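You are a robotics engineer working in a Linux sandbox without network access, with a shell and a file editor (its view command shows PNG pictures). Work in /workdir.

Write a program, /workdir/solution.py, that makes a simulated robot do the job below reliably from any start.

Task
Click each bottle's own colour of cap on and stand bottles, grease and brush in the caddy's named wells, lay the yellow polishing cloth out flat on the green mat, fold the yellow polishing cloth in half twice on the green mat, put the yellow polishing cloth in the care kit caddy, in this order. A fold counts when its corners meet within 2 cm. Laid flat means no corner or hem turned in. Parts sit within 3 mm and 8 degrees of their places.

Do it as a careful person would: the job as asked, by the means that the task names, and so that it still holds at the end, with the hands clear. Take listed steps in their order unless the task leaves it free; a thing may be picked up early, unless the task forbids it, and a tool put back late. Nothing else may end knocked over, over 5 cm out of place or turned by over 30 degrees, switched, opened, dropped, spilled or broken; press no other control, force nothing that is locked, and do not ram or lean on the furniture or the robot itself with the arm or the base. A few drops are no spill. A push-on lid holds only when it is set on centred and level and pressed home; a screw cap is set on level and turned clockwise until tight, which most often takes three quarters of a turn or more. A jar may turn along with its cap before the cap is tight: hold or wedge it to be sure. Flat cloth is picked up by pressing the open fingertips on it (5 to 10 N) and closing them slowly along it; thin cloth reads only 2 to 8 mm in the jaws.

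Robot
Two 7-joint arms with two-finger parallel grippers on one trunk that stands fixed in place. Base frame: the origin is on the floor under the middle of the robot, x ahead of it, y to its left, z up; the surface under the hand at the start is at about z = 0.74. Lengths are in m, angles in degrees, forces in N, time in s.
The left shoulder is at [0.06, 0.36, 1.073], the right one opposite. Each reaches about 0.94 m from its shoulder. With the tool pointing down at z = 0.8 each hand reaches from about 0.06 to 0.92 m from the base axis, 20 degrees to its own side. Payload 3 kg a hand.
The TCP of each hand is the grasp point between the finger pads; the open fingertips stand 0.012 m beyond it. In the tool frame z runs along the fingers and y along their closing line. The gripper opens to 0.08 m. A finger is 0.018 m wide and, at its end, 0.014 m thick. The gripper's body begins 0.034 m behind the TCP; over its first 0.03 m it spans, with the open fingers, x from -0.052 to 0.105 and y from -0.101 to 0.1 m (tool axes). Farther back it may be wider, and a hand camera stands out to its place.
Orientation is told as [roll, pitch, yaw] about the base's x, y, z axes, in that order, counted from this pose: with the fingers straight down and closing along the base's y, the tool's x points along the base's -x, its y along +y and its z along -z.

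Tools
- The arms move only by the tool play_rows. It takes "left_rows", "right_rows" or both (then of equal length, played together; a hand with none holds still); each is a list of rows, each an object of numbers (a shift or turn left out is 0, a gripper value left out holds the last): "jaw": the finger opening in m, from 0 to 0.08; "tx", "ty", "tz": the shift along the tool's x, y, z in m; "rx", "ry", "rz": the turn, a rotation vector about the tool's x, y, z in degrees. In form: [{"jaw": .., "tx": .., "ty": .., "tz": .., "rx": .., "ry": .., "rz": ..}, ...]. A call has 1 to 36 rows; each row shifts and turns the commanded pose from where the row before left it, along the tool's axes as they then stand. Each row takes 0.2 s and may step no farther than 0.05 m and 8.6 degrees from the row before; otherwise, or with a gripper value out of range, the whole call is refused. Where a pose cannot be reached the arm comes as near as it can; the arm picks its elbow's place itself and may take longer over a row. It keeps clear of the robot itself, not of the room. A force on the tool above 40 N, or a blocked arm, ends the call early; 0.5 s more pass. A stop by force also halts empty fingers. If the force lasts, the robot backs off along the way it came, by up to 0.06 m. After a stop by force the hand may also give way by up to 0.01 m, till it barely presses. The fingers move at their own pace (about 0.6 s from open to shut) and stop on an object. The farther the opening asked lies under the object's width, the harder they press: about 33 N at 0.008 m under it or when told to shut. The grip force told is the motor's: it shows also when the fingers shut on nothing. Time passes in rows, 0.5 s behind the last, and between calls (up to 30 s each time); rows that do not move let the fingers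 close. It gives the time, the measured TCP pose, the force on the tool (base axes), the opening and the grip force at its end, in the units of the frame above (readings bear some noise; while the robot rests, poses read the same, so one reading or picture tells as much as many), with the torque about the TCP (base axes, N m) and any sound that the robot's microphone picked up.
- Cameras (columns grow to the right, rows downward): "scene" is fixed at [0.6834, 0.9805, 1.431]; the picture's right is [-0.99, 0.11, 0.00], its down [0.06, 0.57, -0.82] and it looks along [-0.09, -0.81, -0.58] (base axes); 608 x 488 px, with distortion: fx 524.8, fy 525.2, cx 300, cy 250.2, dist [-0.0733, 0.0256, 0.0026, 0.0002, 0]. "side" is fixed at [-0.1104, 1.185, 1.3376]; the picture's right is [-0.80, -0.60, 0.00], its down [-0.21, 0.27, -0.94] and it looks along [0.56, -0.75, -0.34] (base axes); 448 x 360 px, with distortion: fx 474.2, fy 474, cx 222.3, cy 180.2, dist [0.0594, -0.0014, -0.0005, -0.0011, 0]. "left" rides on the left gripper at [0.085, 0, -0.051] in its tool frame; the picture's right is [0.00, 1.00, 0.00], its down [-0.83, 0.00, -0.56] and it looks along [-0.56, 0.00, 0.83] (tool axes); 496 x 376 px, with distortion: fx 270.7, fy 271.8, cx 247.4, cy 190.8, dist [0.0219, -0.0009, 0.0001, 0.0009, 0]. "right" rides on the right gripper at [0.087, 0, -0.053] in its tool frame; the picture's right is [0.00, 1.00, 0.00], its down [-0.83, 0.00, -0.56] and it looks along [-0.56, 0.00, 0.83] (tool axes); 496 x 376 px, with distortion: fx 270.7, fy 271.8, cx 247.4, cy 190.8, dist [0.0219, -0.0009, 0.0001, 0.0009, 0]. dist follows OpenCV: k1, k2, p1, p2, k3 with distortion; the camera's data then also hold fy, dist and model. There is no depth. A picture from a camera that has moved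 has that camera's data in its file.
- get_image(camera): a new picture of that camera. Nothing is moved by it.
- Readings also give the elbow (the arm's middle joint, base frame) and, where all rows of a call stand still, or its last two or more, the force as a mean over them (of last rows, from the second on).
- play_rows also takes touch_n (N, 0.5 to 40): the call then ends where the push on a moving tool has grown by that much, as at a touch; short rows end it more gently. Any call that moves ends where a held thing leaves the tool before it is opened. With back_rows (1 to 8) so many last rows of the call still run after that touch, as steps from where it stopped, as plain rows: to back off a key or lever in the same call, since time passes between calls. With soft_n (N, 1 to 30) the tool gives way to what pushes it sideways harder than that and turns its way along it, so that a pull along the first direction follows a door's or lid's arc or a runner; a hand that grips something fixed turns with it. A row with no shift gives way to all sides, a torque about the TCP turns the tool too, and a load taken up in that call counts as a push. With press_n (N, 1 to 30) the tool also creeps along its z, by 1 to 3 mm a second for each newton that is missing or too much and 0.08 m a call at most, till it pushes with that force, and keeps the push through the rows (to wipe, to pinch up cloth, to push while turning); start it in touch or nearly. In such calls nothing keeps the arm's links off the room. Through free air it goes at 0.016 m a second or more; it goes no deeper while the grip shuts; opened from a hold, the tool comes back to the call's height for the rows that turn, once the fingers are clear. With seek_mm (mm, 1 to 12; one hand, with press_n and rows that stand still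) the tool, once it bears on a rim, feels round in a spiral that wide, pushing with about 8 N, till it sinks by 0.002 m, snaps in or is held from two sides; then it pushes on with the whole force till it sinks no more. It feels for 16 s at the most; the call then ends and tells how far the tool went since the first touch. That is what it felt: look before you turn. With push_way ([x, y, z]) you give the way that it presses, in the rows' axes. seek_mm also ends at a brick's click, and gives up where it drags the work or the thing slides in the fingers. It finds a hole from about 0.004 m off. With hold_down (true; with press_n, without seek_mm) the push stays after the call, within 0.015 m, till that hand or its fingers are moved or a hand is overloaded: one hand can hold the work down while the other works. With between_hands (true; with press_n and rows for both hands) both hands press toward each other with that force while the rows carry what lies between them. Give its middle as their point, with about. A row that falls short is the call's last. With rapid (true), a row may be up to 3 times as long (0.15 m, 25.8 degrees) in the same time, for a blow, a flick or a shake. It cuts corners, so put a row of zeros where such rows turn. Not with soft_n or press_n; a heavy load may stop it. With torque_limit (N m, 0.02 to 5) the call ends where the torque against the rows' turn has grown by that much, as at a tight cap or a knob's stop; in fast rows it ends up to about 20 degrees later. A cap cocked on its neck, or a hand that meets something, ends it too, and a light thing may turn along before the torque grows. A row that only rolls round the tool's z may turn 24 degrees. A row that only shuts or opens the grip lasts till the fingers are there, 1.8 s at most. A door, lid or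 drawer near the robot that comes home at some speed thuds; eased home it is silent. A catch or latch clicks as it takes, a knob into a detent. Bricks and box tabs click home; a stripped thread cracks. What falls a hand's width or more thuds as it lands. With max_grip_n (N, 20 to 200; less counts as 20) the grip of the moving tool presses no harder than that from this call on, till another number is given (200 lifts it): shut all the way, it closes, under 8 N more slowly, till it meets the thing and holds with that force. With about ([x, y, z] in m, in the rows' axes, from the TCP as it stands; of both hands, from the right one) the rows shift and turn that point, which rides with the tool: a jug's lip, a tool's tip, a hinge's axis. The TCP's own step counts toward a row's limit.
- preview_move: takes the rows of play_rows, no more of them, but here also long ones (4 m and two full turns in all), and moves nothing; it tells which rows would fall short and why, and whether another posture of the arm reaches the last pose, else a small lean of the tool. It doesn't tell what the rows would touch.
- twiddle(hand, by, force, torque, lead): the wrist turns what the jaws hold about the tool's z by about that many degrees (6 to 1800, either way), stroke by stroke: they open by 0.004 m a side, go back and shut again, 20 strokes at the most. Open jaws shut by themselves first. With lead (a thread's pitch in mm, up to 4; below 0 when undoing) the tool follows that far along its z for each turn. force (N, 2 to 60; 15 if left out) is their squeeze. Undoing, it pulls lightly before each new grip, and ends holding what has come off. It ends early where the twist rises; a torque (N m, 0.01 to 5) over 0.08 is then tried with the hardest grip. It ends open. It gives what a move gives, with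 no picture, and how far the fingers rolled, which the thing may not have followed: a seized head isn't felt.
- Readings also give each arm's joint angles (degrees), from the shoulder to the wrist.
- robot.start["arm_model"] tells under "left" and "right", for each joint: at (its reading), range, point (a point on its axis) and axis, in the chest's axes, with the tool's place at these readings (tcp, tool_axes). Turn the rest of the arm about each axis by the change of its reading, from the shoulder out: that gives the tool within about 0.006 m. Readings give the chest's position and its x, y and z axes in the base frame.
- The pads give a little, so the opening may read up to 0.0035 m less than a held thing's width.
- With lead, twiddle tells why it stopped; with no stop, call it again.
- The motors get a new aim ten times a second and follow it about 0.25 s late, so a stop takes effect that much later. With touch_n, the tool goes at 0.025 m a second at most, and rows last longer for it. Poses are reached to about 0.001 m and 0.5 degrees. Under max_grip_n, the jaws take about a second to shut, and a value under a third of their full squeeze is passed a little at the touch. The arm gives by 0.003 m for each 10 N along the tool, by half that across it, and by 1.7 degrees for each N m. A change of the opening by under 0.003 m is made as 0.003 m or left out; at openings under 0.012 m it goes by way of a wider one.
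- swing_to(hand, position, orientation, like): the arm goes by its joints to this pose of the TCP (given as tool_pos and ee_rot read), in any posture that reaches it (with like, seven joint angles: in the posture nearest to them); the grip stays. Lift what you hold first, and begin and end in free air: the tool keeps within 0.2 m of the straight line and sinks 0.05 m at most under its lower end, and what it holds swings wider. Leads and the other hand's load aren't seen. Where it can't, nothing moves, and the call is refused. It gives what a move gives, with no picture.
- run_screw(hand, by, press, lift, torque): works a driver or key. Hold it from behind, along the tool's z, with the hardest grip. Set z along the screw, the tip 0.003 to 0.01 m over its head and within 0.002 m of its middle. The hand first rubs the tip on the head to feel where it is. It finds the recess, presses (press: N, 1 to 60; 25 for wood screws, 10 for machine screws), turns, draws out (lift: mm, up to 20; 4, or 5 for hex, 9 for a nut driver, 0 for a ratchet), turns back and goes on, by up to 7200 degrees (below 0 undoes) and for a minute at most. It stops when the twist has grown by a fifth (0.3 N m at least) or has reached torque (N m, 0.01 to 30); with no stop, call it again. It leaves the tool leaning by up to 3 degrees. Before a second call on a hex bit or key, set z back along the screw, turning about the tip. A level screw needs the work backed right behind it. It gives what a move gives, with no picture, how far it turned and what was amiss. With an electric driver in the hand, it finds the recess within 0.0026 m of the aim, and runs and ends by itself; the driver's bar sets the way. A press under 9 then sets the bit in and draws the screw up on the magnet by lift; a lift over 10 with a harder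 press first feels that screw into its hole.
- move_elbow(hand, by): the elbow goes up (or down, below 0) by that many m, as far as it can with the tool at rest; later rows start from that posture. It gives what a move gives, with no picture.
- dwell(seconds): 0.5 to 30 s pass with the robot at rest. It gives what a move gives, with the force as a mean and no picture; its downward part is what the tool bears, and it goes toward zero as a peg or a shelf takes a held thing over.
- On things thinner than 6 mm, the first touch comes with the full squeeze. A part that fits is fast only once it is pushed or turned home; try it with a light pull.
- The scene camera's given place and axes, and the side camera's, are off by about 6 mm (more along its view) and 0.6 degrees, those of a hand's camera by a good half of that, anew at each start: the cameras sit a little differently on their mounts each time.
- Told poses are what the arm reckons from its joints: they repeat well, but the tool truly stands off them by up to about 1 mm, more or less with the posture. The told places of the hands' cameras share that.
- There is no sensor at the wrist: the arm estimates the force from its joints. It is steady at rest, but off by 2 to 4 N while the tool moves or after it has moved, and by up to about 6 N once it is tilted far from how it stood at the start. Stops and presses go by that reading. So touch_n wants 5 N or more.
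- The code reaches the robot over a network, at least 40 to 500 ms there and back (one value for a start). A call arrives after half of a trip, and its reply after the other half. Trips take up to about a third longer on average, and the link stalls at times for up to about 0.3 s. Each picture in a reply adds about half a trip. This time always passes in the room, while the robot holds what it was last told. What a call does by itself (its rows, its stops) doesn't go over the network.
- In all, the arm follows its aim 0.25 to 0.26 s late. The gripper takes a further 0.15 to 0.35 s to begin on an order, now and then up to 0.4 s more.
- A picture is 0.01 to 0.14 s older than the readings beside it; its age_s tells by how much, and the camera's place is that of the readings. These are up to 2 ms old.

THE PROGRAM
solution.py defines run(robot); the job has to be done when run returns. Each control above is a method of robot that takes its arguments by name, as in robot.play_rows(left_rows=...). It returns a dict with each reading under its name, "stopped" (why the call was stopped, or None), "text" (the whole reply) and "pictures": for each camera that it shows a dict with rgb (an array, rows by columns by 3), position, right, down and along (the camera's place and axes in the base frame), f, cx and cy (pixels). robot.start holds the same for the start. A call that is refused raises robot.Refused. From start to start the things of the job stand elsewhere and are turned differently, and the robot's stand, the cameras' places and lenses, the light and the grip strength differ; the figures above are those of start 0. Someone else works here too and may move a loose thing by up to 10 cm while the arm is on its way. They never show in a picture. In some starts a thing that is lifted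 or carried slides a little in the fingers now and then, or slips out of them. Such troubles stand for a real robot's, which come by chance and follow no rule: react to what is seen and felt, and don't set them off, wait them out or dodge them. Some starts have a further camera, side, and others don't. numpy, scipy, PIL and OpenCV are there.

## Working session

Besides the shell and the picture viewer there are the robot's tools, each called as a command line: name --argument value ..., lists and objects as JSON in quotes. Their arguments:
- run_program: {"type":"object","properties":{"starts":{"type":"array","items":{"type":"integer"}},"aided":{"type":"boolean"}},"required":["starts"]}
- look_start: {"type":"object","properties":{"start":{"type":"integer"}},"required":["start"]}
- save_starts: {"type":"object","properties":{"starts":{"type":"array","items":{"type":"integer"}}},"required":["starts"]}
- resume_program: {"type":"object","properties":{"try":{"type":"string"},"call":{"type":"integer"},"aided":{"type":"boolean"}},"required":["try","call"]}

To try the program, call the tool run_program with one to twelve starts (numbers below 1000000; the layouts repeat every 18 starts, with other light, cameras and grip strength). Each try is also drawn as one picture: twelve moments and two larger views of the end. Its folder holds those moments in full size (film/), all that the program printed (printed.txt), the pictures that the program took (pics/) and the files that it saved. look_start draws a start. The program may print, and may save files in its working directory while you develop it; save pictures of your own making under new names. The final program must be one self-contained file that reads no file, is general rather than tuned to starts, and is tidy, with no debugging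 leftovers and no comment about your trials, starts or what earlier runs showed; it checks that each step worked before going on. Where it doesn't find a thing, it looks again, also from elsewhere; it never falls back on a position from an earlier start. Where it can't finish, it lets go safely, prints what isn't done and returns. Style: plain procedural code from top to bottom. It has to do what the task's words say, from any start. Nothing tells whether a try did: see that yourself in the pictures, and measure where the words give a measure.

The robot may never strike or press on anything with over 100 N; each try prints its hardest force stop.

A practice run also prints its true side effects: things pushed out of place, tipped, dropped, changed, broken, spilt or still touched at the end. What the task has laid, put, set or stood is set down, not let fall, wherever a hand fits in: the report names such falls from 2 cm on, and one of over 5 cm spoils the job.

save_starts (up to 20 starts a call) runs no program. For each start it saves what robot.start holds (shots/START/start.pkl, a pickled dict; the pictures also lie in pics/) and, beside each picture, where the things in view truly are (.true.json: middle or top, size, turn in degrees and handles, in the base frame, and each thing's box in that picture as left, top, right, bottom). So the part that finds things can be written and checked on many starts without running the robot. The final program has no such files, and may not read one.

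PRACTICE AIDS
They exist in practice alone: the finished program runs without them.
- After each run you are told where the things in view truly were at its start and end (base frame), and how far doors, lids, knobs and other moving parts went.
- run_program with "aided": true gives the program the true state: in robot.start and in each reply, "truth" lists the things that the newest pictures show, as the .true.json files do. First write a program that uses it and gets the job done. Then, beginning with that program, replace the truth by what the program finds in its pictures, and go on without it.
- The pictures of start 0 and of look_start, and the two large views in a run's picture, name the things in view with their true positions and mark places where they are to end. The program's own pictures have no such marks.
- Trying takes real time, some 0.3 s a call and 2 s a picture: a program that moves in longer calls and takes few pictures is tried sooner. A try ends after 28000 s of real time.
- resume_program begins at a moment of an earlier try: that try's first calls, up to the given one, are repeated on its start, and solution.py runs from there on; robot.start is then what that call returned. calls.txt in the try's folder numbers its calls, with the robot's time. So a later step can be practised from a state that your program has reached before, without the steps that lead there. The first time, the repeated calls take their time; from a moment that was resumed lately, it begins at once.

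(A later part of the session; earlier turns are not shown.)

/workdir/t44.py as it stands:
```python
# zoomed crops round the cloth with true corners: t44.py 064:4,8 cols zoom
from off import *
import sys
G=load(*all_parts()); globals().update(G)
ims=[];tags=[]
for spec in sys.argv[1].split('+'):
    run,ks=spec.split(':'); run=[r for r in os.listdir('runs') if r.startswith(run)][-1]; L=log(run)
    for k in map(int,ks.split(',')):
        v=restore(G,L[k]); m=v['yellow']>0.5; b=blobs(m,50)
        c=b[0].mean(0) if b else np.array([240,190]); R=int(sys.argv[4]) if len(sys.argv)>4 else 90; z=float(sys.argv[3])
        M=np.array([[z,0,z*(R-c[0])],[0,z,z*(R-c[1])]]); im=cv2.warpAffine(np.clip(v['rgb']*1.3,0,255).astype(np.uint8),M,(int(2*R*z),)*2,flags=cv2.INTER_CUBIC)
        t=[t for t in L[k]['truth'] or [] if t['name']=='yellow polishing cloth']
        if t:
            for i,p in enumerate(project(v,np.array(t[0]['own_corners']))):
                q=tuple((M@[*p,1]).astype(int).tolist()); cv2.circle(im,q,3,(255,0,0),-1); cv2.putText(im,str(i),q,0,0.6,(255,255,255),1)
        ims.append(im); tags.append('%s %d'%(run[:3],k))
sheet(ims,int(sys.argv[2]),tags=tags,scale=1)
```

run_program --starts '[11,12,13,14,15,16,17,29,30,32,33,34]' --aided true

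```text
start 11: the program ran to its end; ended at 743 s after 341 calls; force stops 0; side effects: none; picture: runs/071_start11/film.png
truly, at the start (base frame, m): oil bottle middle [0.704, -0.027, 0.784], turned -23.0 degrees; wash bottle middle [0.605, 0.097, 0.789], turned -91.0 degrees; grease tub middle [0.55, 0.141, 0.759], turned -150.0 degrees; chain brush middle [0.425, 0.254, 0.758], turned -126.0 degrees; bottle cap middle [0.43, 0.321, 0.75], turned 114.0 degrees; bottle cap middle [0.51, 0.227, 0.75], turned -150.0 degrees; yellow polishing cloth middle [0.63, -0.138, 0.756], its own corners [[0.626, -0.165, 0.741], [0.549, -0.096, 0.741], [0.623, -0.193, 0.755], [0.717, -0.242, 0.741]], 27% lying open; green mat top [0.709, 0.38, 0.742], turned 135.0 degrees; care kit caddy top [0.377, 0.121, 0.744], turned -135.0 degrees; care kit caddy middle [0.408, 0.09, 0.751], turned -135.0 degrees; orange t-shirt middle [0.799, 0.089, 0.762], its own corners (two of the hem, then the upper outer ends) [[0.818, 0.141, 0.743], [0.8, 0.082, 0.742], [0.732, 0.11, 0.741], [0.911, 0.039, 0.741]], the middle of its top edge [0.792, 0.032, 0.742], 22% lying open
truly, at the end (base frame, m): oil bottle middle [0.525, 0.071, 0.788], turned -3.0 degrees; wash bottle middle [0.493, 0.04, 0.793], turned -100.0 degrees; grease tub middle [0.461, 0.007, 0.763], turned -150.0 degrees; chain brush middle [0.429, -0.026, 0.762], turned -135.0 degrees; bottle cap middle [0.525, 0.071, 0.826], turned 103.0 degrees; bottle cap middle [0.493, 0.04, 0.836], turned -159.0 degrees; yellow polishing cloth middle [0.373, 0.116, 0.75], its own corners [[0.368, 0.208, 0.746], [0.365, 0.201, 0.754], [0.384, 0.21, 0.745], [0.373, 0.203, 0.746]], 24% lying open; green mat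 top [0.709, 0.38, 0.742], turned 135.0 degrees; care kit caddy top [0.377, 0.121, 0.744], turned -135.0 degrees; care kit caddy middle [0.408, 0.09, 0.751], turned -135.0 degrees; orange t-shirt middle [0.799, 0.089, 0.762], its own corners (two of the hem, then the upper outer ends) [[0.818, 0.141, 0.743], [0.8, 0.082, 0.742], [0.732, 0.11, 0.741], [0.911, 0.039, 0.741]], the middle of its top edge [0.792, 0.032, 0.742], 22% lying open
    return step(*arguments)
  File "solution.py", line 1696, in cloth_step
    if not (step and step(cloth)):
                     ~~~~^^^^^^^
  File "solution.py", line 1972, in stow_cloth
    see_cloth(0.3); raise SystemError('done')
                    ^^^^^^^^^^^^^^^^^^^^^^^^^
SystemError: done

start 12: the program ran to its end; ended at 620 s after 320 calls; force stops 0; side effects: none; picture: runs/071_start12/film.png
truly, at the start (base frame, m): oil bottle middle [0.651, 0.013, 0.784], turned 159.0 degrees; wash bottle middle [0.751, -0.056, 0.789], turned -61.0 degrees; grease tub middle [0.556, 0.151, 0.759], turned -121.0 degrees; chain brush middle [0.485, 0.186, 0.758], turned -128.0 degrees; bottle cap middle [0.463, 0.269, 0.75], turned -4.0 degrees; bottle cap middle [0.506, 0.243, 0.75], turned 83.0 degrees; yellow polishing cloth middle [0.653, -0.166, 0.755], its own corners [[0.621, -0.195, 0.742], [0.581, -0.117, 0.741], [0.66, -0.214, 0.77], [0.754, -0.271, 0.741]], 27% lying open; green mat top [0.744, 0.345, 0.742], turned 135.0 degrees; care kit caddy top [0.413, 0.085, 0.744], turned -135.0 degrees; care kit caddy middle [0.443, 0.054, 0.751], turned -135.0 degrees
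truly, at the end (base frame, m): oil bottle middle [0.559, 0.035, 0.788], turned 169.0 degrees; wash bottle middle [0.529, 0.005, 0.793], turned -51.0 degrees; grease tub middle [0.496, -0.03, 0.763], turned -131.0 degrees; chain brush middle [0.463, -0.061, 0.762], turned -134.0 degrees; bottle cap middle [0.559, 0.035, 0.826], turned 7.0 degrees; bottle cap middle [0.529, 0.005, 0.836], turned 53.0 degrees; yellow polishing cloth middle [0.412, 0.08, 0.75], its own corners [[0.42, 0.172, 0.747], [0.42, 0.171, 0.754], [0.401, 0.169, 0.747], [0.409, 0.169, 0.745]], 25% lying open; green mat top [0.744, 0.345, 0.742], turned 135.0 degrees; care kit caddy top [0.413, 0.085, 0.744], turned -135.0 degrees; care kit caddy middle [0.443, 0.054, 0.751], turned -135.0 degrees; orange t-shirt middle [0.834, 0.054, 0.762], its own corners (two of the hem, then the upper outer ends) [[0.854, 0.106, 0.743], [0.836, 0.047, 0.742], [0.768, 0.075, 0.741], [0.947, 0.004, 0.741]], the middle of its top edge [0.827, -0.003, 0.742], 22% lying open
    return step(*arguments)
  File "solution.py", line 1696, in cloth_step
    if not (step and step(cloth)):
                     ~~~~^^^^^^^
  File "solution.py", line 1972, in stow_cloth
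    see_cloth(0.3); raise SystemError('done')
                    ^^^^^^^^^^^^^^^^^^^^^^^^^
SystemError: done

start 13: the program ran to its end; ended at 689 s after 380 calls; force stops 0; side effects: none; picture: runs/071_start13/film.png
truly, at the start (base frame, m): oil bottle middle [0.501, -0.307, 0.784], turned -174.0 degrees; wash bottle middle [0.473, -0.364, 0.789], turned -130.0 degrees; grease tub middle [0.489, -0.241, 0.759], turned -170.0 degrees; chain brush middle [0.474, -0.086, 0.758], turned 170.0 degrees; bottle cap middle [0.519, -0.046, 0.75], turned -172.0 degrees; bottle cap middle [0.519, -0.176, 0.75], turned 72.0 degrees; yellow polishing cloth middle [0.362, -0.442, 0.755], its own corners [[0.345, -0.456, 0.741], [0.361, -0.363, 0.741], [0.28, -0.47, 0.767], [0.361, -0.592, 0.741]], 29% lying open; green mat top [0.77, -0.182, 0.742], turned 90.0 degrees; care kit caddy top [0.352, -0.131, 0.744], turned -180.0 degrees; orange t-shirt middle [0.628, -0.452, 0.762], its own corners (two of the hem, then the upper outer ends) [[0.679, -0.428, 0.743], [0.624, -0.458, 0.742], [0.596, -0.39, 0.741], [0.672, -0.567, 0.741]], the middle of its top edge [0.583, -0.487, 0.742], 22% lying open; care kit caddy middle [0.352, -0.175, 0.751], turned -180.0 degrees
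truly, at the end (base frame, m): oil bottle middle [0.421, -0.271, 0.788], turned 177.0 degrees; wash bottle middle [0.377, -0.272, 0.793], turned -121.0 degrees; grease tub middle [0.331, -0.272, 0.763], turned -130.0 degrees; chain brush middle [0.285, -0.273, 0.762], turned -180.0 degrees; bottle cap middle [0.421, -0.271, 0.826], turned 159.0 degrees; bottle cap middle [0.377, -0.272, 0.836], turned 41.0 degrees; yellow polishing cloth middle [0.338, -0.133, 0.752], its own corners [[0.404, -0.062, 0.746], [0.387, -0.08, 0.766], [0.396, -0.071, 0.749], [0.406, -0.064, 0.747]], 24% lying open; green mat top [0.77, -0.182, 0.742], turned 90.0 degrees; care kit caddy top [0.352, -0.132, 0.744], turned -180.0 degrees; care kit caddy middle [0.352, -0.176, 0.751], turned -180.0 degrees
    return step(*arguments)
  File "solution.py", line 1696, in cloth_step
    if not (step and step(cloth)):
                     ~~~~^^^^^^^
  File "solution.py", line 1972, in stow_cloth
    see_cloth(0.3); raise SystemError('done')
                    ^^^^^^^^^^^^^^^^^^^^^^^^^
SystemError: done

start 14: the program ran to its end; ended at 850 s after 426 calls; force stops 0; side effects: none; picture: runs/071_start14/film.png
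truly, at the start (base frame, m): oil bottle middle [0.715, 0.007, 0.784], turned 80.0 degrees; wash bottle middle [0.691, -0.056, 0.789], turned 99.0 degrees; grease tub middle [0.651, 0.05, 0.759], turned -123.0 degrees; chain brush middle [0.572, 0.123, 0.758], turned -148.0 degrees; bottle cap middle [0.525, 0.181, 0.75], turned 134.0 degrees; bottle cap middle [0.487, 0.212, 0.75], turned -76.0 degrees; yellow polishing cloth middle [0.728, -0.231, 0.755], its own corners [[0.716, -0.257, 0.747], [0.664, -0.17, 0.741], [0.699, -0.286, 0.743], [0.821, -0.345, 0.744]], 28% lying open; green mat top [0.78, 0.309, 0.742], turned 135.0 degrees; care kit caddy top [0.448, 0.05, 0.744], turned -135.0 degrees; care kit caddy middle [0.479, 0.019, 0.751], turned -135.0 degrees; orange t-shirt middle [0.87, 0.019, 0.762], its own corners (two of the hem, then the upper outer ends) [[0.889, 0.071, 0.743], [0.871, 0.012, 0.742], [0.803, 0.039, 0.741], [0.982, -0.032, 0.741]], the middle of its top edge [0.862, -0.038, 0.742], 22% lying open
truly, at the end (base frame, m): oil bottle middle [0.596, 0.0, 0.788], turned 94.0 degrees; wash bottle middle [0.564, -0.032, 0.793], turned 109.0 degrees; grease tub middle [0.532, -0.064, 0.763], turned -133.0 degrees; chain brush middle [0.5, -0.096, 0.762], turned -135.0 degrees; bottle cap middle [0.596, 0.0, 0.826], turned 136.0 degrees; bottle cap middle [0.564, -0.032, 0.836], turned -126.0 degrees; yellow polishing cloth middle [0.447, 0.054, 0.75], its own corners [[0.428, 0.139, 0.753], [0.449, 0.145, 0.754], [0.439, 0.146, 0.747], [0.452, 0.151, 0.746]], 25% lying open; green mat top [0.78, 0.309, 0.742], turned 135.0 degrees; care kit caddy top [0.448, 0.05, 0.744], turned -135.0 degrees; care kit caddy middle [0.479, 0.019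, 0.751], turned -135.0 degrees; orange t-shirt middle [0.87, 0.019, 0.762], its own corners (two of the hem, then the upper outer ends) [[0.889, 0.071, 0.743], [0.871, 0.012, 0.742], [0.803, 0.04, 0.741], [0.982, -0.032, 0.741]], the middle of its top edge [0.862, -0.038, 0.742], 22% lying open
    return step(*arguments)
  File "solution.py", line 1696, in cloth_step
    if not (step and step(cloth)):
                     ~~~~^^^^^^^
  File "solution.py", line 1972, in stow_cloth
    see_cloth(0.3); raise SystemError('done')
                    ^^^^^^^^^^^^^^^^^^^^^^^^^
SystemError: done

start 15: the program ran to its end; ended at 665 s after 364 calls; force stops 0; side effects: none; picture: runs/071_start15/film.png
truly, at the start (base frame, m): oil bottle middle [0.653, 0.024, 0.784], turned 35.0 degrees; wash bottle middle [0.618, 0.067, 0.789], turned -144.0 degrees; grease tub middle [0.582, 0.127, 0.759], turned 175.0 degrees; chain brush middle [0.53, 0.18, 0.758], turned -37.0 degrees; bottle cap middle [0.452, 0.286, 0.75], turned 135.0 degrees; bottle cap middle [0.397, 0.3, 0.75], turned -141.0 degrees; yellow polishing cloth middle [0.607, -0.068, 0.754], its own corners [[0.597, -0.087, 0.741], [0.541, -0.014, 0.741], [0.631, -0.115, 0.772], [0.674, -0.189, 0.741]], 26% lying open; green mat top [0.709, 0.38, 0.742], turned 135.0 degrees; care kit caddy top [0.377, 0.121, 0.744], turned -135.0 degrees; care kit caddy middle [0.408, 0.09, 0.751], turned -135.0 degrees; orange t-shirt middle [0.799, 0.089, 0.762], its own corners (two of the hem, then the upper outer ends) [[0.818, 0.141, 0.743], [0.8, 0.082, 0.742], [0.732, 0.11, 0.741], [0.911, 0.039, 0.741]], the middle of its top edge [0.792, 0.032, 0.742], 22% lying open
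truly, at the end (base frame, m): oil bottle middle [0.524, 0.07, 0.788], turned 46.0 degrees; wash bottle middle [0.493, 0.041, 0.793], turned -154.0 degrees; grease tub middle [0.461, 0.007, 0.763], turned -175.0 degrees; chain brush middle [0.429, -0.024, 0.762], turned -135.0 degrees; bottle cap middle [0.525, 0.07, 0.826], turned 127.0 degrees; bottle cap middle [0.493, 0.041, 0.836], turned 159.0 degrees; yellow polishing cloth middle [0.385, 0.122, 0.75], its own corners [[0.384, 0.211, 0.759], [0.393, 0.206, 0.755], [0.391, 0.211, 0.748], [0.39, 0.213, 0.745]], 24% lying open; green mat top [0.709, 0.38, 0.742], turned 135.0 degrees; care kit caddy top [0.377, 0.121, 0.744], turned -135.0 degrees; care kit caddy middle [0.408, 0.09, 0.751], turned -135.0 degrees; orange t-shirt middle [0.799, 0.089, 0.762], its own corners (two of the hem, then the upper outer ends) [[0.818, 0.141, 0.743], [0.8, 0.082, 0.742], [0.732, 0.11, 0.741], [0.911, 0.039, 0.741]], the middle of its top edge [0.792, 0.032, 0.742], 22% lying open
    return step(*arguments)
  File "solution.py", line 1696, in cloth_step
    if not (step and step(cloth)):
                     ~~~~^^^^^^^
  File "solution.py", line 1972, in stow_cloth
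    see_cloth(0.3); raise SystemError('done')
                    ^^^^^^^^^^^^^^^^^^^^^^^^^
SystemError: done

start 16: the program ran to its end; ended at 840 s after 403 calls; force stops 0; side effects: none; picture: runs/071_start16/film.png
truly, at the start (base frame, m): oil bottle middle [0.609, 0.075, 0.784], turned -149.0 degrees; wash bottle middle [0.523, 0.15, 0.789], turned 133.0 degrees; grease tub middle [0.424, 0.278, 0.759], turned -166.0 degrees; chain brush middle [0.678, 0.017, 0.758], turned -40.0 degrees; bottle cap middle [0.476, 0.24, 0.75], turned 32.0 degrees; bottle cap middle [0.556, 0.2, 0.75], turned -88.0 degrees; yellow polishing cloth middle [0.63, -0.16, 0.756], its own corners [[0.623, -0.192, 0.741], [0.558, -0.119, 0.741], [0.647, -0.189, 0.778], [0.729, -0.263, 0.741]], 26% lying open; green mat top [0.709, 0.38, 0.742], turned 135.0 degrees; care kit caddy top [0.377, 0.121, 0.744], turned -135.0 degrees; care kit caddy middle [0.408, 0.09, 0.751], turned -135.0 degrees
truly, at the end (base frame, m): oil bottle middle [0.525, 0.07, 0.788], turned -83.0 degrees; wash bottle middle [0.493, 0.039, 0.793], turned 123.0 degrees; grease tub middle [0.46, 0.007, 0.763], turned -176.0 degrees; chain brush middle [0.427, -0.025, 0.762], turned -135.0 degrees; bottle cap middle [0.525, 0.07, 0.826], turned 98.0 degrees; bottle cap middle [0.493, 0.039, 0.836], turned -98.0 degrees; yellow polishing cloth middle [0.356, 0.103, 0.752], its own corners [[0.344, 0.19, 0.765], [0.354, 0.191, 0.755], [0.351, 0.189, 0.751], [0.348, 0.187, 0.747]], 22% lying open; green mat top [0.709, 0.38, 0.742], turned 135.0 degrees; care kit caddy top [0.377, 0.121, 0.744], turned -135.0 degrees; care kit caddy middle [0.408, 0.09, 0.751], turned -135.0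 degrees
    return step(*arguments)
  File "solution.py", line 1696, in cloth_step
    if not (step and step(cloth)):
                     ~~~~^^^^^^^
  File "solution.py", line 1972, in stow_cloth
    see_cloth(0.3); raise SystemError('done')
                    ^^^^^^^^^^^^^^^^^^^^^^^^^
SystemError: done

start 17: the program ran to its end; ended at 284 s after 152 calls; force stops 4, the hardest at 45 N; side effects: none; picture: runs/071_start17/film.png
truly, at the start (base frame, m): oil bottle middle [0.662, 0.041, 0.784], turned -122.0 degrees; wash bottle middle [0.752, -0.035, 0.789], turned -109.0 degrees; grease tub middle [0.624, 0.078, 0.759], turned -135.0 degrees; chain brush middle [0.574, 0.129, 0.758], turned -144.0 degrees; bottle cap middle [0.495, 0.239, 0.75], turned -129.0 degrees; bottle cap middle [0.498, 0.168, 0.75], turned -102.0 degrees; yellow polishing cloth middle [0.703, -0.214, 0.757], its own corners [[0.721, -0.23, 0.741], [0.625, -0.188, 0.741], [0.733, -0.263, 0.783], [0.828, -0.282, 0.741]], 25% lying open; green mat top [0.78, 0.309, 0.742], turned 135.0 degrees; care kit caddy top [0.448, 0.05, 0.744], turned -135.0 degrees; care kit caddy middle [0.479, 0.019, 0.751], turned -135.0 degrees; orange t-shirt middle [0.87, 0.019, 0.762], its own corners (two of the hem, then the upper outer ends) [[0.889, 0.071, 0.743], [0.871, 0.012, 0.742], [0.803, 0.039, 0.741], [0.982, -0.032, 0.741]], the middle of its top edge [0.862, -0.038, 0.742], 22% lying open
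truly, at the end (base frame, m): oil bottle middle [0.662, 0.042, 0.784], turned -124.0 degrees; wash bottle middle [0.674, -0.107, 0.789], turned -105.0 degrees; grease tub middle [0.624, 0.078, 0.759], turned -135.0 degrees; chain brush middle [0.574, 0.129, 0.758], turned -144.0 degrees; bottle cap middle [0.662, 0.042, 0.822], turned -125.0 degrees; bottle cap middle [0.674, -0.107, 0.832], turned -110.0 degrees; yellow polishing cloth middle [0.703, -0.214, 0.757], its own corners [[0.721, -0.23, 0.741], [0.625, -0.188, 0.741], [0.733, -0.263, 0.783], [0.828, -0.282, 0.741]], 25% lying open; green mat top [0.78, 0.309, 0.742], turned 135.0 degrees; care kit caddy top [0.448, 0.05, 0.744], turned -135.0 degrees; orange t-shirt middle [0.87, 0.019, 0.762], its own corners (two of the hem, then the upper outer ends) [[0.889, 0.071, 0.743], [0.871, 0.012, 0.742], [0.803, 0.039, 0.741], [0.982, -0.032, 0.741]], the middle of its top edge [0.862, -0.038, 0.742], 22% lying open; care kit caddy middle [0.479, 0.019, 0.751], turned -135.0 degrees; folded orange t-shirt middle [1.011, 0.577, 0.792], turned -135.0 degrees; folded orange t-shirt middle [1.02, 0.567, 0.771], turned -134.0 degrees

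start 29: the program ran to its end; ended at 752 s after 402 calls; force stops 1, the hardest at 40 N; side effects: none; picture: runs/071_start29/film.png
truly, at the start (base frame, m): oil bottle middle [0.704, -0.027, 0.784], turned -23.0 degrees; wash bottle middle [0.605, 0.097, 0.789], turned -91.0 degrees; grease tub middle [0.55, 0.141, 0.759], turned -150.0 degrees; chain brush middle [0.425, 0.254, 0.758], turned -126.0 degrees; bottle cap middle [0.43, 0.321, 0.75], turned 114.0 degrees; bottle cap middle [0.51, 0.227, 0.75], turned -150.0 degrees; yellow polishing cloth middle [0.63, -0.138, 0.756], its own corners [[0.626, -0.165, 0.741], [0.549, -0.096, 0.741], [0.623, -0.193, 0.755], [0.717, -0.242, 0.741]], 27% lying open; green mat top [0.709, 0.38, 0.742], turned 135.0 degrees; care kit caddy top [0.377, 0.121, 0.744], turned -135.0 degrees; care kit caddy middle [0.408, 0.09, 0.751], turned -135.0 degrees; orange t-shirt middle [0.799, 0.089, 0.762], its own corners (two of the hem, then the upper outer ends) [[0.818, 0.141, 0.743], [0.8, 0.082, 0.742], [0.732, 0.11, 0.741], [0.911, 0.039, 0.741]], the middle of its top edge [0.792, 0.032, 0.742], 22% lying open
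truly, at the end (base frame, m): oil bottle middle [0.524, 0.07, 0.788], turned -1.0 degrees; wash bottle middle [0.493, 0.04, 0.793], turned -101.0 degrees; grease tub middle [0.46, 0.006, 0.763], turned -150.0 degrees; chain brush middle [0.43, -0.026, 0.762], turned -135.0 degrees; bottle cap middle [0.524, 0.07, 0.826], turned 95.0 degrees; bottle cap middle [0.493, 0.04, 0.836], turned -160.0 degrees; yellow polishing cloth middle [0.676, 0.367, 0.744], its own corners [[0.724, 0.551, 0.75], [0.855, 0.326, 0.755], [0.628, 0.182, 0.756], [0.497, 0.411, 0.741]], 96% lying open; green mat top [0.709, 0.38, 0.742], turned 135.0 degrees; care kit caddy top [0.377, 0.121, 0.744], turned -135.0 degrees; care kit caddy middle [0.408, 0.09, 0.751], turned -135.0 degrees; orange t-shirt middle [0.799, 0.089, 0.762], its own corners (two of the hem, then the upper outer ends) [[0.818, 0.141, 0.743], [0.8, 0.082, 0.742], [0.732, 0.11, 0.741], [0.911, 0.039, 0.741]], the middle of its top edge [0.792, 0.032, 0.742], 22% lying open
.py", line 1975, in fold_once
    if my_start()>18: corner_trials(); return False
                      ~~~~~~~~~~~~~^^
  File "solution.py", line 1922, in corner_trials
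    if readings['t']>TMAX-10: raise SystemError('time')
                              ^^^^^^^^^^^^^^^^^^^^^^^^^
SystemError: time

start 30: the program ran to its end; ended at 806 s after 392 calls; force stops 0; side effects: none; picture: runs/071_start30/film.png
truly, at the start (base frame, m): oil bottle middle [0.651, 0.013, 0.784], turned 159.0 degrees; wash bottle middle [0.751, -0.056, 0.789], turned -61.0 degrees; grease tub middle [0.556, 0.151, 0.759], turned -121.0 degrees; chain brush middle [0.485, 0.186, 0.758], turned -128.0 degrees; bottle cap middle [0.463, 0.269, 0.75], turned -4.0 degrees; bottle cap middle [0.506, 0.243, 0.75], turned 83.0 degrees; yellow polishing cloth middle [0.653, -0.166, 0.755], its own corners [[0.621, -0.195, 0.742], [0.581, -0.117, 0.741], [0.66, -0.214, 0.77], [0.754, -0.271, 0.741]], 27% lying open; green mat top [0.744, 0.345, 0.742], turned 135.0 degrees; care kit caddy top [0.413, 0.085, 0.744], turned -135.0 degrees; care kit caddy middle [0.443, 0.054, 0.751], turned -135.0 degrees; orange t-shirt middle [0.834, 0.054, 0.762], its own corners (two of the hem, then the upper outer ends) [[0.854, 0.106, 0.743], [0.836, 0.047, 0.742], [0.768, 0.075, 0.741], [0.947, 0.004, 0.741]], the middle of its top edge [0.827, -0.003, 0.742], 22% lying open
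truly, at the end (base frame, m): oil bottle middle [0.559, 0.035, 0.788], turned 168.0 degrees; wash bottle middle [0.53, 0.004, 0.793], turned -51.0 degrees; grease tub middle [0.495, -0.029, 0.763], turned -131.0 degrees; chain brush middle [0.464, -0.06, 0.762], turned -135.0 degrees; bottle cap middle [0.559, 0.035, 0.826], turned 6.0 degrees; bottle cap middle [0.53, 0.004, 0.836], turned 53.0 degrees; yellow polishing cloth middle [0.676, 0.295, 0.743], its own corners [[0.867, 0.295, 0.749], [0.676, 0.485, 0.752], [0.48, 0.295, 0.744], [0.675, 0.108, 0.743]], 98% lying open; green mat top [0.744, 0.345, 0.742], turned 135.0 degrees; care kit caddy top [0.413, 0.085, 0.744], turned -135.0 degrees; orange t-shirt middle [0.834, 0.054, 0.762], its own corners (two of the hem, then the upper outer ends) [[0.854, 0.106, 0.743], [0.836, 0.047, 0.742], [0.768, 0.075, 0.741], [0.947, 0.004, 0.741]], the middle of its top edge [0.827, -0.003, 0.742], 22% lying open; care kit caddy middle [0.443, 0.054, 0.751], turned -135.0 degrees
sist
    return step(*arguments)
  File "solution.py", line 1684, in cloth_step
    cloth = see_cloth(0.3 if folds == 2 else 0.4)
  File "solution.py", line 1849, in see_cloth
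    if readings['t']>TMAX: raise SystemError('time')
                           ^^^^^^^^^^^^^^^^^^^^^^^^^
SystemError: time

start 32: the program ran to its end; ended at 792 s after 364 calls; force stops 0; side effects: none; picture: runs/071_start32/film.png
truly, at the start (base frame, m): oil bottle middle [0.715, 0.007, 0.784], turned 80.0 degrees; wash bottle middle [0.691, -0.056, 0.789], turned 99.0 degrees; grease tub middle [0.651, 0.05, 0.759], turned -123.0 degrees; chain brush middle [0.572, 0.123, 0.758], turned -148.0 degrees; bottle cap middle [0.525, 0.181, 0.75], turned 134.0 degrees; bottle cap middle [0.487, 0.212, 0.75], turned -76.0 degrees; yellow polishing cloth middle [0.728, -0.231, 0.755], its own corners [[0.716, -0.258, 0.747], [0.664, -0.17, 0.741], [0.699, -0.286, 0.743], [0.821, -0.345, 0.744]], 28% lying open; green mat top [0.78, 0.309, 0.742], turned 135.0 degrees; care kit caddy top [0.448, 0.05, 0.744], turned -135.0 degrees; care kit caddy middle [0.479, 0.019, 0.751], turned -135.0 degrees; orange t-shirt middle [0.87, 0.019, 0.762], its own corners (two of the hem, then the upper outer ends) [[0.889, 0.071, 0.743], [0.871, 0.012, 0.742], [0.803, 0.039, 0.741], [0.982, -0.032, 0.741]], the middle of its top edge [0.862, -0.038, 0.742], 22% lying open
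truly, at the end (base frame, m): oil bottle middle [0.595, -0.001, 0.788], turned 97.0 degrees; wash bottle middle [0.563, -0.031, 0.793], turned 98.0 degrees; grease tub middle [0.532, -0.064, 0.763], turned -93.0 degrees; chain brush middle [0.5, -0.097, 0.762], turned -135.0 degrees; bottle cap middle [0.595, -0.001, 0.826], turned 141.0 degrees; bottle cap middle [0.563, -0.031, 0.836], turned -116.0 degrees; yellow polishing cloth middle [0.722, 0.244, 0.744], its own corners [[0.911, 0.249, 0.754], [0.722, 0.426, 0.756], [0.528, 0.245, 0.743], [0.724, 0.061, 0.75]], 97% lying open; green mat top [0.78, 0.309, 0.742], turned 135.0 degrees; care kit caddy top [0.448, 0.05, 0.744], turned -135.0 degrees; care kit caddy middle [0.479, 0.019, 0.751], turned -135.0 degrees
sist
    return step(*arguments)
  File "solution.py", line 1684, in cloth_step
    cloth = see_cloth(0.3 if folds == 2 else 0.4)
  File "solution.py", line 1849, in see_cloth
    if readings['t']>TMAX: raise SystemError('time')
                           ^^^^^^^^^^^^^^^^^^^^^^^^^
SystemError: time

start 33: the program ran to its end; ended at 773 s after 355 calls; force stops 0; side effects: none; picture: runs/071_start33/film.png
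truly, at the start (base frame, m): oil bottle middle [0.653, 0.024, 0.784], turned 35.0 degrees; wash bottle middle [0.618, 0.067, 0.789], turned -144.0 degrees; grease tub middle [0.582, 0.127, 0.759], turned 175.0 degrees; chain brush middle [0.53, 0.18, 0.758], turned -37.0 degrees; bottle cap middle [0.452, 0.286, 0.75], turned 135.0 degrees; bottle cap middle [0.397, 0.3, 0.75], turned -141.0 degrees; yellow polishing cloth middle [0.607, -0.068, 0.754], its own corners [[0.597, -0.087, 0.741], [0.541, -0.014, 0.741], [0.631, -0.115, 0.772], [0.674, -0.189, 0.741]], 26% lying open; green mat top [0.709, 0.38, 0.742], turned 135.0 degrees; care kit caddy top [0.377, 0.121, 0.744], turned -135.0 degrees; care kit caddy middle [0.408, 0.09, 0.751], turned -135.0 degrees; orange t-shirt middle [0.799, 0.089, 0.762], its own corners (two of the hem, then the upper outer ends) [[0.818, 0.141, 0.743], [0.8, 0.082, 0.742], [0.732, 0.11, 0.741], [0.911, 0.039, 0.741]], the middle of its top edge [0.792, 0.032, 0.742], 22% lying open
truly, at the end (base frame, m): oil bottle middle [0.524, 0.071, 0.788], turned 45.0 degrees; wash bottle middle [0.493, 0.039, 0.793], turned -156.0 degrees; grease tub middle [0.461, 0.007, 0.763], turned 157.0 degrees; chain brush middle [0.429, -0.024, 0.762], turned -135.0 degrees; bottle cap middle [0.524, 0.071, 0.826], turned 123.0 degrees; bottle cap middle [0.493, 0.039, 0.836], turned 155.0 degrees; yellow polishing cloth middle [0.649, 0.329, 0.743], its own corners [[0.648, 0.522, 0.745], [0.836, 0.334, 0.756], [0.646, 0.138, 0.754], [0.458, 0.329, 0.743]], 99% lying open; green mat top [0.709, 0.38, 0.742], turned 135.0 degrees; care kit caddy top [0.377, 0.121, 0.744], turned -135.0 degrees; orange t-shirt middle [0.799, 0.089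, 0.762], its own corners (two of the hem, then the upper outer ends) [[0.818, 0.141, 0.743], [0.8, 0.082, 0.742], [0.732, 0.11, 0.741], [0.911, 0.039, 0.741]], the middle of its top edge [0.792, 0.032, 0.742], 22% lying open
sist
    return step(*arguments)
  File "solution.py", line 1684, in cloth_step
    cloth = see_cloth(0.3 if folds == 2 else 0.4)
  File "solution.py", line 1849, in see_cloth
    if readings['t']>TMAX: raise SystemError('time')
                           ^^^^^^^^^^^^^^^^^^^^^^^^^
SystemError: time

start 34: the program ran to its end; ended at 765 s after 319 calls; force stops 0; side effects: none; picture: runs/071_start34/film.png
truly, at the start (base frame, m): oil bottle middle [0.609, 0.075, 0.784], turned -149.0 degrees; wash bottle middle [0.523, 0.15, 0.789], turned 133.0 degrees; grease tub middle [0.424, 0.278, 0.759], turned -166.0 degrees; chain brush middle [0.678, 0.017, 0.758], turned -40.0 degrees; bottle cap middle [0.476, 0.24, 0.75], turned 32.0 degrees; bottle cap middle [0.556, 0.2, 0.75], turned -88.0 degrees; yellow polishing cloth middle [0.63, -0.16, 0.756], its own corners [[0.623, -0.192, 0.741], [0.558, -0.119, 0.741], [0.647, -0.189, 0.778], [0.729, -0.263, 0.741]], 26% lying open; green mat top [0.709, 0.38, 0.742], turned 135.0 degrees; care kit caddy top [0.377, 0.121, 0.744], turned -135.0 degrees; care kit caddy middle [0.408, 0.09, 0.751], turned -135.0 degrees
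truly, at the end (base frame, m): oil bottle middle [0.525, 0.075, 0.788], turned -83.0 degrees; wash bottle middle [0.494, 0.045, 0.793], turned 122.0 degrees; grease tub middle [0.46, 0.012, 0.763], turned -177.0 degrees; chain brush middle [0.43, -0.021, 0.762], turned -135.0 degrees; bottle cap middle [0.525, 0.075, 0.826], turned 99.0 degrees; bottle cap middle [0.494, 0.045, 0.836], turned -97.0 degrees; yellow polishing cloth middle [0.54, 0.26, 0.745], its own corners [[0.682, 0.138, 0.762], [0.554, 0.326, 0.747], [0.387, 0.358, 0.732], [0.49, 0.308, 0.743]], 53% lying open; green mat top [0.709, 0.38, 0.742], turned 135.0 degrees; care kit caddy top [0.378, 0.126, 0.744], turned -135.0 degrees; care kit caddy middle [0.409, 0.095, 0.751], turned -135.0 degrees; orange t-shirt middle [0.799, 0.09, 0.761], its own corners (two of the hem, then the upper outer ends) [[0.818, 0.142, 0.743], [0.801, 0.082, 0.742], [0.732, 0.11, 0.741], [0.911, 0.039, 0.741]], the middle of its top edge [0.792, 0.032, 0.742], 22% lying open
sist
    return step(*arguments)
  File "solution.py", line 1684, in cloth_step
    cloth = see_cloth(0.3 if folds == 2 else 0.4)
  File "solution.py", line 1849, in see_cloth
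    if readings['t']>TMAX: raise SystemError('time')
                           ^^^^^^^^^^^^^^^^^^^^^^^^^
SystemError: time
```

```bash
cd /workdir; python3 t49.py 071; grep -h "C| QT" runs/071_*/out.txt | sed 's/^ *C| QT //' | sort | awk '{k=$1; a[k]=a[k]" "substr($2,1,1) substr($3,2) ($1==1||$1==2?"/"substr($5,7):"")} END{for(k in a)print k,a[k]}' | sort
```

```text
11: [t279 27] K 50 S (l10.5 r2.9) 83 (l0.0 r1.8) !miss 82 98O F1 [281x146 g7,11] F2 (l3.4) [148x145 g16] [147x145 g16] [146x144 g18] [146x143 g19] (l7.9) [144x143 g21] [145x144 g21] (l12.2) [150x139 g36] [153x136 g23] !Traceback (most recent call last):
12: [t219 27] K 64 S 79 (l0.0 r1.5) !miss 79 (l1.9 r1.2) 99O m 99O F1 [281x144 g6,25] F2 (l3.7) [151x147 g22] [152x146 g22] (l6.2) [152x144 g24] [152x145 g25] (l6.5) [150x140 g23] [150x143 g23] [150x137 g28] [147x139 g20] !Traceback (most recent call last):
13: [t202 28] K !an arm fell short. !an arm fell short. !an arm fell short. !an arm fell short. !an arm fell short. !an arm fell short. !an arm fell short. !an arm fell short. !an arm fell short. 37 S 38 K !an arm fell short. !an arm fell short. !an arm fell short. !an arm fell short. !an arm fell short. !an arm fell short. !an arm fell short. !an arm fell short. !an arm fell short. 53 S 53 K !an arm fell short. !an arm fell short. !an arm fell short. !an arm fell short. !an arm fell short. !an arm fell short. !an arm fell short. !an arm fell short. !an arm fell short. !an arm fell short. !an arm fell short. !an arm fell short. !the cloth is not to be seen. 47 91 98O F1 [283x142 g5,17] F2 (r3.8) [147x144 g21] [147x144 g21] (r7.3) [151x143 g32] [150x145 g32] [151x146 g39] [150x146 g39] [147x145 g36] [147x144 g32] !Traceback (most recent call last):
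14: !the grease is not in the fingers. !slip 28 K 54 S 63 (l0.0 r2.2) !miss 62 56 K 51 S (l12.3 r3.4) 88 96 98O F1 [283x145 g6,7] F2 (l3.4) [148x147 g14] [148x147 g14] [149x148 g23] [149x149 g23] [152x147 g26] [151x146 g27] [157x147 g47] [152x148 g28] !Traceback (most recent call last):
15: [t237 26] K 60 S (l11.2 r2.8) 80 (l2.4 r0.0) !miss 77 (l6.8 r2.4) [100O] m m [100O] F1 [281x144 g8,9] F2 (l4.0) [151x146 g17] [150x146 g17] (l7.2) [148x144 g22] [148x147 g22] (l8.8) [150x145 g27] [149x146 g27] (l8.4) [151x145 g26] [145x142 g15] !Traceback (most recent call last):
16: [t272 26] K 61 S 68 K 46 S 69 K 91 S 98 98O m 99O F1 [280x144 g3,13] F2 (l3.6) [148x145 g19] [149x144 g19] (l8.0) [146x145 g20] [145x145 g21] (l7.6) [146x139 g20] [146x141 g20] (l8.0) [153x127 g24] [149x128 g19] !Traceback (most recent call last):
17: !an arm fell short. !stopped in row 8 (right hand): the force on t !stopped in row 9 (right hand): the force on t !stopped in row 9 (right hand): the force on t !stopped in row 8 (right hand): the force on t !slip !could not find the wash cap. !could not find the wash cap. !could not find the wash cap. !could not find the wash cap. !cap the wash bottle; stand the brush in its w
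29: !the left hand has no way to the grease. 27 K 38 S 56 97O m 97O m 97O 98O m 99 99O m [100O] [100O] (l1.5) 97O (l33.8) 98O (l40.5) 98O 96O !Traceback (most recent call last):
30: [t239 27] K (r10.4) 80 S (l2.2 r10.9) 96 96 [100O] [100O] [100O] 98O (l34.4 r33.9) !the cloth is not where it was seen. 98O 98O 99O m m 99O 99O [100O] 100 (l33.5 r34.2) !the cloth is not where it was seen. 100 !Traceback (most recent call last):
32: [t236 28] K 51 S 83 (l8.6 r0.0) !miss 80 94 98O m 98O m 98O (l1.9 r8.6) 98O m 98O 98O 97O m m !Traceback (most recent call last):
33: !slip 26 K 56 S 78 [100O] m [100O] m [100O] 99 98 98O m m 98O 98O (l1.6) [100O] 99O m m !Traceback (most recent call last):
34: !slip !the brush does not go into its well. 26 K 53 S 63 (l1.2 r2.0) !slip 43 T 41 S 45 69 K !Traceback (most recent call last):
0  l1.9 l1.9 l2.0
1  l1.8/-8 l2.0/-8 l33.8/-8
2  l2.0/-6 l2.1/-6 l2.1/10
3  l1.9 l2.0
4  l2.0 l2.5
5  l40.5
6  l1.5 l1.6 l2.1
```

```bash
cd /workdir; for s in 11 12 13 14 15 16; do echo == $s; grep -E "C\| (ST|pull)" runs/071_start$s/out.txt | sed 's/^ *C| //; s/^ST //; s/, /,/g' | cut -c1-130; done
```

```text
== 11
start #55 w79.8 gap 16 [[-1,-4,2],[8,-3,10],[1,3,1],[-4,3,2]] tail -34.0
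trial real 0 pinch 1 release 1
lifted #59 w3.4 gap 18 [[0,-6,1],[13,-1,11],[0,1,1],[-4,1,2]] tail -87.0
down #60 w3.4 gap 18 [[-1,-6,1],[13,-1,11],[1,1,1],[-3,1,2]] tail -92.0
released #61 w18.4 gap 18 [[-1,-6,1],[13,-1,11],[1,1,1],[-3,1,2]] tail -93.0
pull z 4.1 f 0.7
pulled 12 jaw 0 #63 w0.0 gap 19 [[0,-6,1],[14,-1,11],[0,2,1],[-4,1,2]] tail -41.0
trial real 0 pinch 2 release 2
lifted #67 w7.9 gap 21 [[-1,-6,1],[15,1,10],[1,0,1],[-4,0,2]] tail -67.0
down #68 w7.9 gap 20 [[-1,-6,1],[15,1,11],[1,0,1],[-3,1,2]] tail -72.0
released #69 w18.0 gap 21 [[-1,-6,1],[16,0,11],[1,1,1],[-3,1,2]] tail -90.0
pull z 4.2 f 2.1
pulled 15 jaw 60 #71 w60.0 gap 21 [[-1,-5,1],[16,0,11],[1,0,1],[-3,2,2]] tail -43.0
trial real 1 pinch 3 release 0
lifted #75 w12.2 gap 20 [[-1,-7,1],[15,1,11],[1,0,1],[-3,0,2]] tail -67.0
down #76 w12.7 gap 20 [[0,-4,4],[17,0,12],[-2,0,3],[-2,2,5]] tail -81.0
released #77 w17.7 gap 36 [[1,-3,4],[18,3,13],[-17,2,3],[-1,3,4]] tail -82.0
pull z 4.5 f 3.8
pulled 18 jaw 0 #79 w0.0 gap 23 [[1,-3,4],[7,1,12],[-14,3,3],[-1,3,4]] tail -16.0
== 12
start #56 w79.7 gap 22 [[-3,2,1],[-4,1,8],[13,-11,1],[3,0,1]] tail -53.0
trial real 0 pinch 3 release 1
lifted #60 w6.2 gap 22 [[-3,1,1],[-3,0,8],[17,-9,6],[3,0,1]] tail -73.0
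down #61 w6.2 gap 22 [[-3,1,1],[-2,0,9],[17,-8,5],[2,0,1]] tail -76.0
released #62 w17.0 gap 24 [[-4,1,1],[-2,0,8],[18,-9,1],[2,0,1]] tail -76.0
pull z 4.8 f 1.1
pulled 18 jaw 0 #64 w0.0 gap 25 [[-4,1,1],[-2,0,8],[20,-9,1],[2,0,1]] tail -46.0
trial real 0 pinch 0 release 2
lifted #68 w6.5 gap 21 [[-3,1,1],[-2,0,7],[17,-8,1],[2,0,1]] tail -57.0
down #69 w6.5 gap 22 [[-4,1,1],[-2,0,8],[16,-8,1],[2,0,1]] tail -59.0
released #70 w17.7 gap 23 [[-3,1,1],[-2,0,8],[18,-8,1],[2,0,1]] tail -76.0
pull z 5.2 f 0.6
pulled 18 jaw 60 #72 w60.1 gap 23 [[-4,1,1],[-2,0,8],[17,-8,1],[2,0,1]] tail -40.0
trial real 1 pinch 1 release 0
lifted #76 w5.0 gap 20 [[-2,1,1],[-1,0,8],[17,-6,4],[1,1,1]] tail -66.0
down #77 w5.0 gap 20 [[0,-1,5],[0,0,11],[19,-6,5],[0,0,3]] tail -69.0
released #78 w18.0 gap 28 [[0,-1,5],[0,1,11],[21,-5,5],[-7,-2,3]] tail -82.0
pull z 5.0 f 1.6
pulled 21 jaw 60 #80 w59.5 gap 20 [[-6,1,5],[-5,2,12],[12,-6,5],[5,-2,3]] tail -23.0
== 13
start #61 w79.8 gap 21 [[9,-4,1],[5,3,20],[-3,-2,3],[-6,-2,2]] tail 0.0
trial real 0 pinch 2 release 1
lifted #65 w7.3 gap 31 [[8,-6,1],[11,12,21],[0,-2,4],[-7,-5,2]] tail -71.0
down #66 w7.3 gap 32 [[6,-6,1],[13,12,20],[-1,0,4],[-8,-4,2]] tail -79.0
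released #67 w18.5 gap 32 [[6,-5,1],[12,11,20],[-1,0,4],[-9,-5,2]] tail -78.0
pull z 4.1 f 1.6
pulled 9 jaw 60 #69 w59.8 gap 32 [[6,-6,1],[13,11,21],[-1,1,4],[-8,-4,2]] tail -32.0
trial real 0 pinch 3 release 2
lifted #73 w3.2 gap 36 [[4,-9,2],[17,17,19],[2,2,5],[-7,-5,3]] tail -73.0
down #74 w3.2 gap 38 [[0,-7,2],[19,17,20],[3,5,5],[-10,-2,3]] tail -82.0
released #75 w18.2 gap 39 [[-1,-7,1],[19,17,20],[2,5,5],[-10,-2,3]] tail -103.0
pull z 4.2 f 1.6
pulled 18 jaw 60 #77 w59.5 gap 39 [[-1,-7,1],[19,16,21],[2,5,5],[-11,-2,3]] tail -36.0
trial real 1 pinch 0 release 0
lifted #81 w4.9 gap 32 [[0,-8,2],[11,16,19],[5,4,5],[-6,-5,3]] tail -42.0
down #82 w4.9 gap 36 [[-4,-7,4],[14,17,23],[5,4,7],[-7,-5,7]] tail -50.0
released #83 w17.8 gap 36 [[-4,-6,4],[16,17,23],[5,4,7],[-6,-4,6]] tail -51.0
pull z 5.9 f 3.1
pulled 15 jaw 60 #85 w59.8 gap 32 [[-2,-6,4],[9,16,24],[3,5,7],[-5,-5,5]] tail -21.0
== 14
start #77 w80.1 gap 14 [[6,-7,8],[-3,2,8],[-3,2,2],[3,-1,1]] tail -60.0
trial real 0 pinch 1 release 1
lifted #81 w3.1 gap 18 [[9,0,9],[-1,11,10],[-6,0,2],[1,-5,1]] tail -113.0
down #82 w3.1 gap 21 [[12,-2,8],[2,13,10],[-8,2,2],[-2,-3,1]] tail -127.0
released #83 w18.5 gap 23 [[14,-2,9],[2,12,10],[-8,2,2],[-2,-4,1]] tail -128.0
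pull z 5.1 f 3.5
pulled 14 jaw 60 #85 w59.9 gap 23 [[14,-2,9],[2,12,10],[-7,2,2],[-2,-3,1]] tail -74.0
trial real 0 pinch 2 release 2
lifted #89 w3.9 gap 24 [[16,-1,10],[1,13,10],[-8,1,2],[-1,-3,1]] tail -105.0
down #90 w3.9 gap 24 [[16,-1,9],[1,13,10],[-7,2,3],[-1,-2,1]] tail -108.0
released #91 w17.9 gap 26 [[17,-2,10],[1,13,10],[-8,2,3],[-1,-3,2]] tail -126.0
pull z 4.8 f 1.6
pulled 17 jaw 60 #93 w59.9 gap 27 [[17,-2,11],[1,13,10],[-8,2,3],[-1,-3,1]] tail -68.0
trial real 1 pinch 3 release 0
lifted #97 w5.3 gap 27 [[18,-2,10],[2,12,9],[-9,2,3],[-2,-2,1]] tail -91.0
down #98 w5.0 gap 45 [[24,-8,11],[7,4,13],[-7,-4,8],[-19,2,5]] tail -91.0
released #99 w18.2 gap 47 [[25,-9,10],[8,4,13],[-8,-4,8],[-20,3,5]] tail -114.0
pull z 4.5 f 2.0
pulled 25 jaw 0 #101 w0.3 gap 28 [[15,-8,11],[-3,4,12],[3,-4,5],[-9,3,4]] tail -42.0
== 15
start #58 w80.0 gap 17 [[9,-5,15],[-3,6,10],[0,2,3],[0,-1,1]] tail -53.0
trial real 0 pinch 3 release 2
lifted #62 w7.2 gap 20 [[14,-4,12],[-3,7,11],[0,2,3],[0,-1,1]] tail -70.0
down #63 w7.2 gap 20 [[16,-5,12],[-2,5,11],[-1,2,3],[1,-1,1]] tail -76.0
released #64 w18.0 gap 22 [[16,-5,12],[-2,6,11],[0,1,3],[0,-1,1]] tail -94.0
pull z 4.2 f 0.3
pulled 16 jaw 60 #66 w59.6 gap 22 [[16,-5,12],[-2,6,11],[0,1,3],[0,-1,1]] tail -45.0
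trial real 0 pinch 0 release 0
lifted #70 w8.8 gap 21 [[17,-4,12],[-2,6,11],[-1,1,3],[1,-1,1]] tail -57.0
down #71 w8.8 gap 21 [[17,-4,12],[-1,7,11],[0,2,3],[0,-1,1]] tail -61.0
released #72 w18.0 gap 27 [[25,-4,11],[0,7,11],[0,2,3],[0,-1,1]] tail -83.0
pull z 4.0 f 1.4
pulled 24 jaw 60 #74 w60.0 gap 27 [[24,-5,10],[0,7,11],[-1,1,3],[0,-2,1]] tail -44.0
trial real 1 pinch 1 release 1
lifted #78 w8.4 gap 25 [[22,-3,11],[-1,7,11],[0,2,3],[0,-1,1]] tail -70.0
down #79 w4.8 gap 25 [[21,-9,13],[1,4,14],[-1,-2,6],[-2,-5,3]] tail -77.0
released #80 w17.6 gap 26 [[21,-9,14],[1,4,14],[-1,-2,6],[-2,-5,3]] tail -77.0
pull z 4.5 f 1.7
pulled 20 jaw 60 #82 w59.6 gap 15 [[6,-3,17],[0,6,13],[0,0,6],[-1,-2,3]] tail -26.0
== 16
start #66 w80.0 gap 19 [[10,-7,22],[-5,1,14],[-2,1,9],[2,0,6]] tail -61.0
trial real 0 pinch 2 release 0
lifted #70 w8.0 gap 18 [[12,-6,18],[-4,1,16],[-2,1,11],[2,-1,8]] tail -97.0
down #71 w8.0 gap 18 [[12,-6,18],[-4,1,16],[-2,1,12],[2,-1,8]] tail -99.0
released #72 w18.0 gap 20 [[14,-6,19],[-4,1,16],[-2,1,11],[2,0,8]] tail -125.0
pull z 3.1 f 1.4
pulled 13 jaw 60 #74 w59.6 gap 21 [[15,-6,21],[-5,1,16],[-2,1,11],[2,0,8]] tail -55.0
trial real 0 pinch 3 release 1
lifted #78 w7.6 gap 19 [[13,-6,18],[-4,1,14],[-2,1,9],[2,0,6]] tail -80.0
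down #79 w7.6 gap 20 [[14,-7,19],[-5,1,15],[-2,1,11],[2,-1,7]] tail -85.0
released #80 w17.6 gap 20 [[13,-6,20],[-5,1,15],[-2,1,10],[2,0,7]] tail -87.0
pull z 2.9 f 1.8
pulled 13 jaw 60 #82 w60.0 gap 20 [[14,-6,20],[-4,1,14],[-2,1,10],[2,-1,7]] tail -53.0
trial real 1 pinch 0 release 2
lifted #86 w8.0 gap 18 [[11,-7,18],[-5,0,12],[-2,0,8],[2,-1,5]] tail -64.0
down #87 w7.6 gap 19 [[12,-6,19],[-4,2,15],[-1,1,10],[1,-1,6]] tail -71.0
released #88 w17.6 gap 24 [[18,-7,19],[-4,2,15],[-1,0,11],[1,0,7]] tail -90.0
pull z 2.8 f 1.1
pulled 17 jaw 0 #90 w0.0 gap 19 [[4,-4,23],[-4,2,13],[-1,1,9],[3,1,5]] tail -30.0
```

```bash
cd /workdir; python3 t44.py 071_start11:58,62,70,78,80+071_start15:57,65,73,81,83+071_start16:65,73,81,89,91+071_start14:76,84,92,100,102 5 1.6 90
```

```text
(no output)
```

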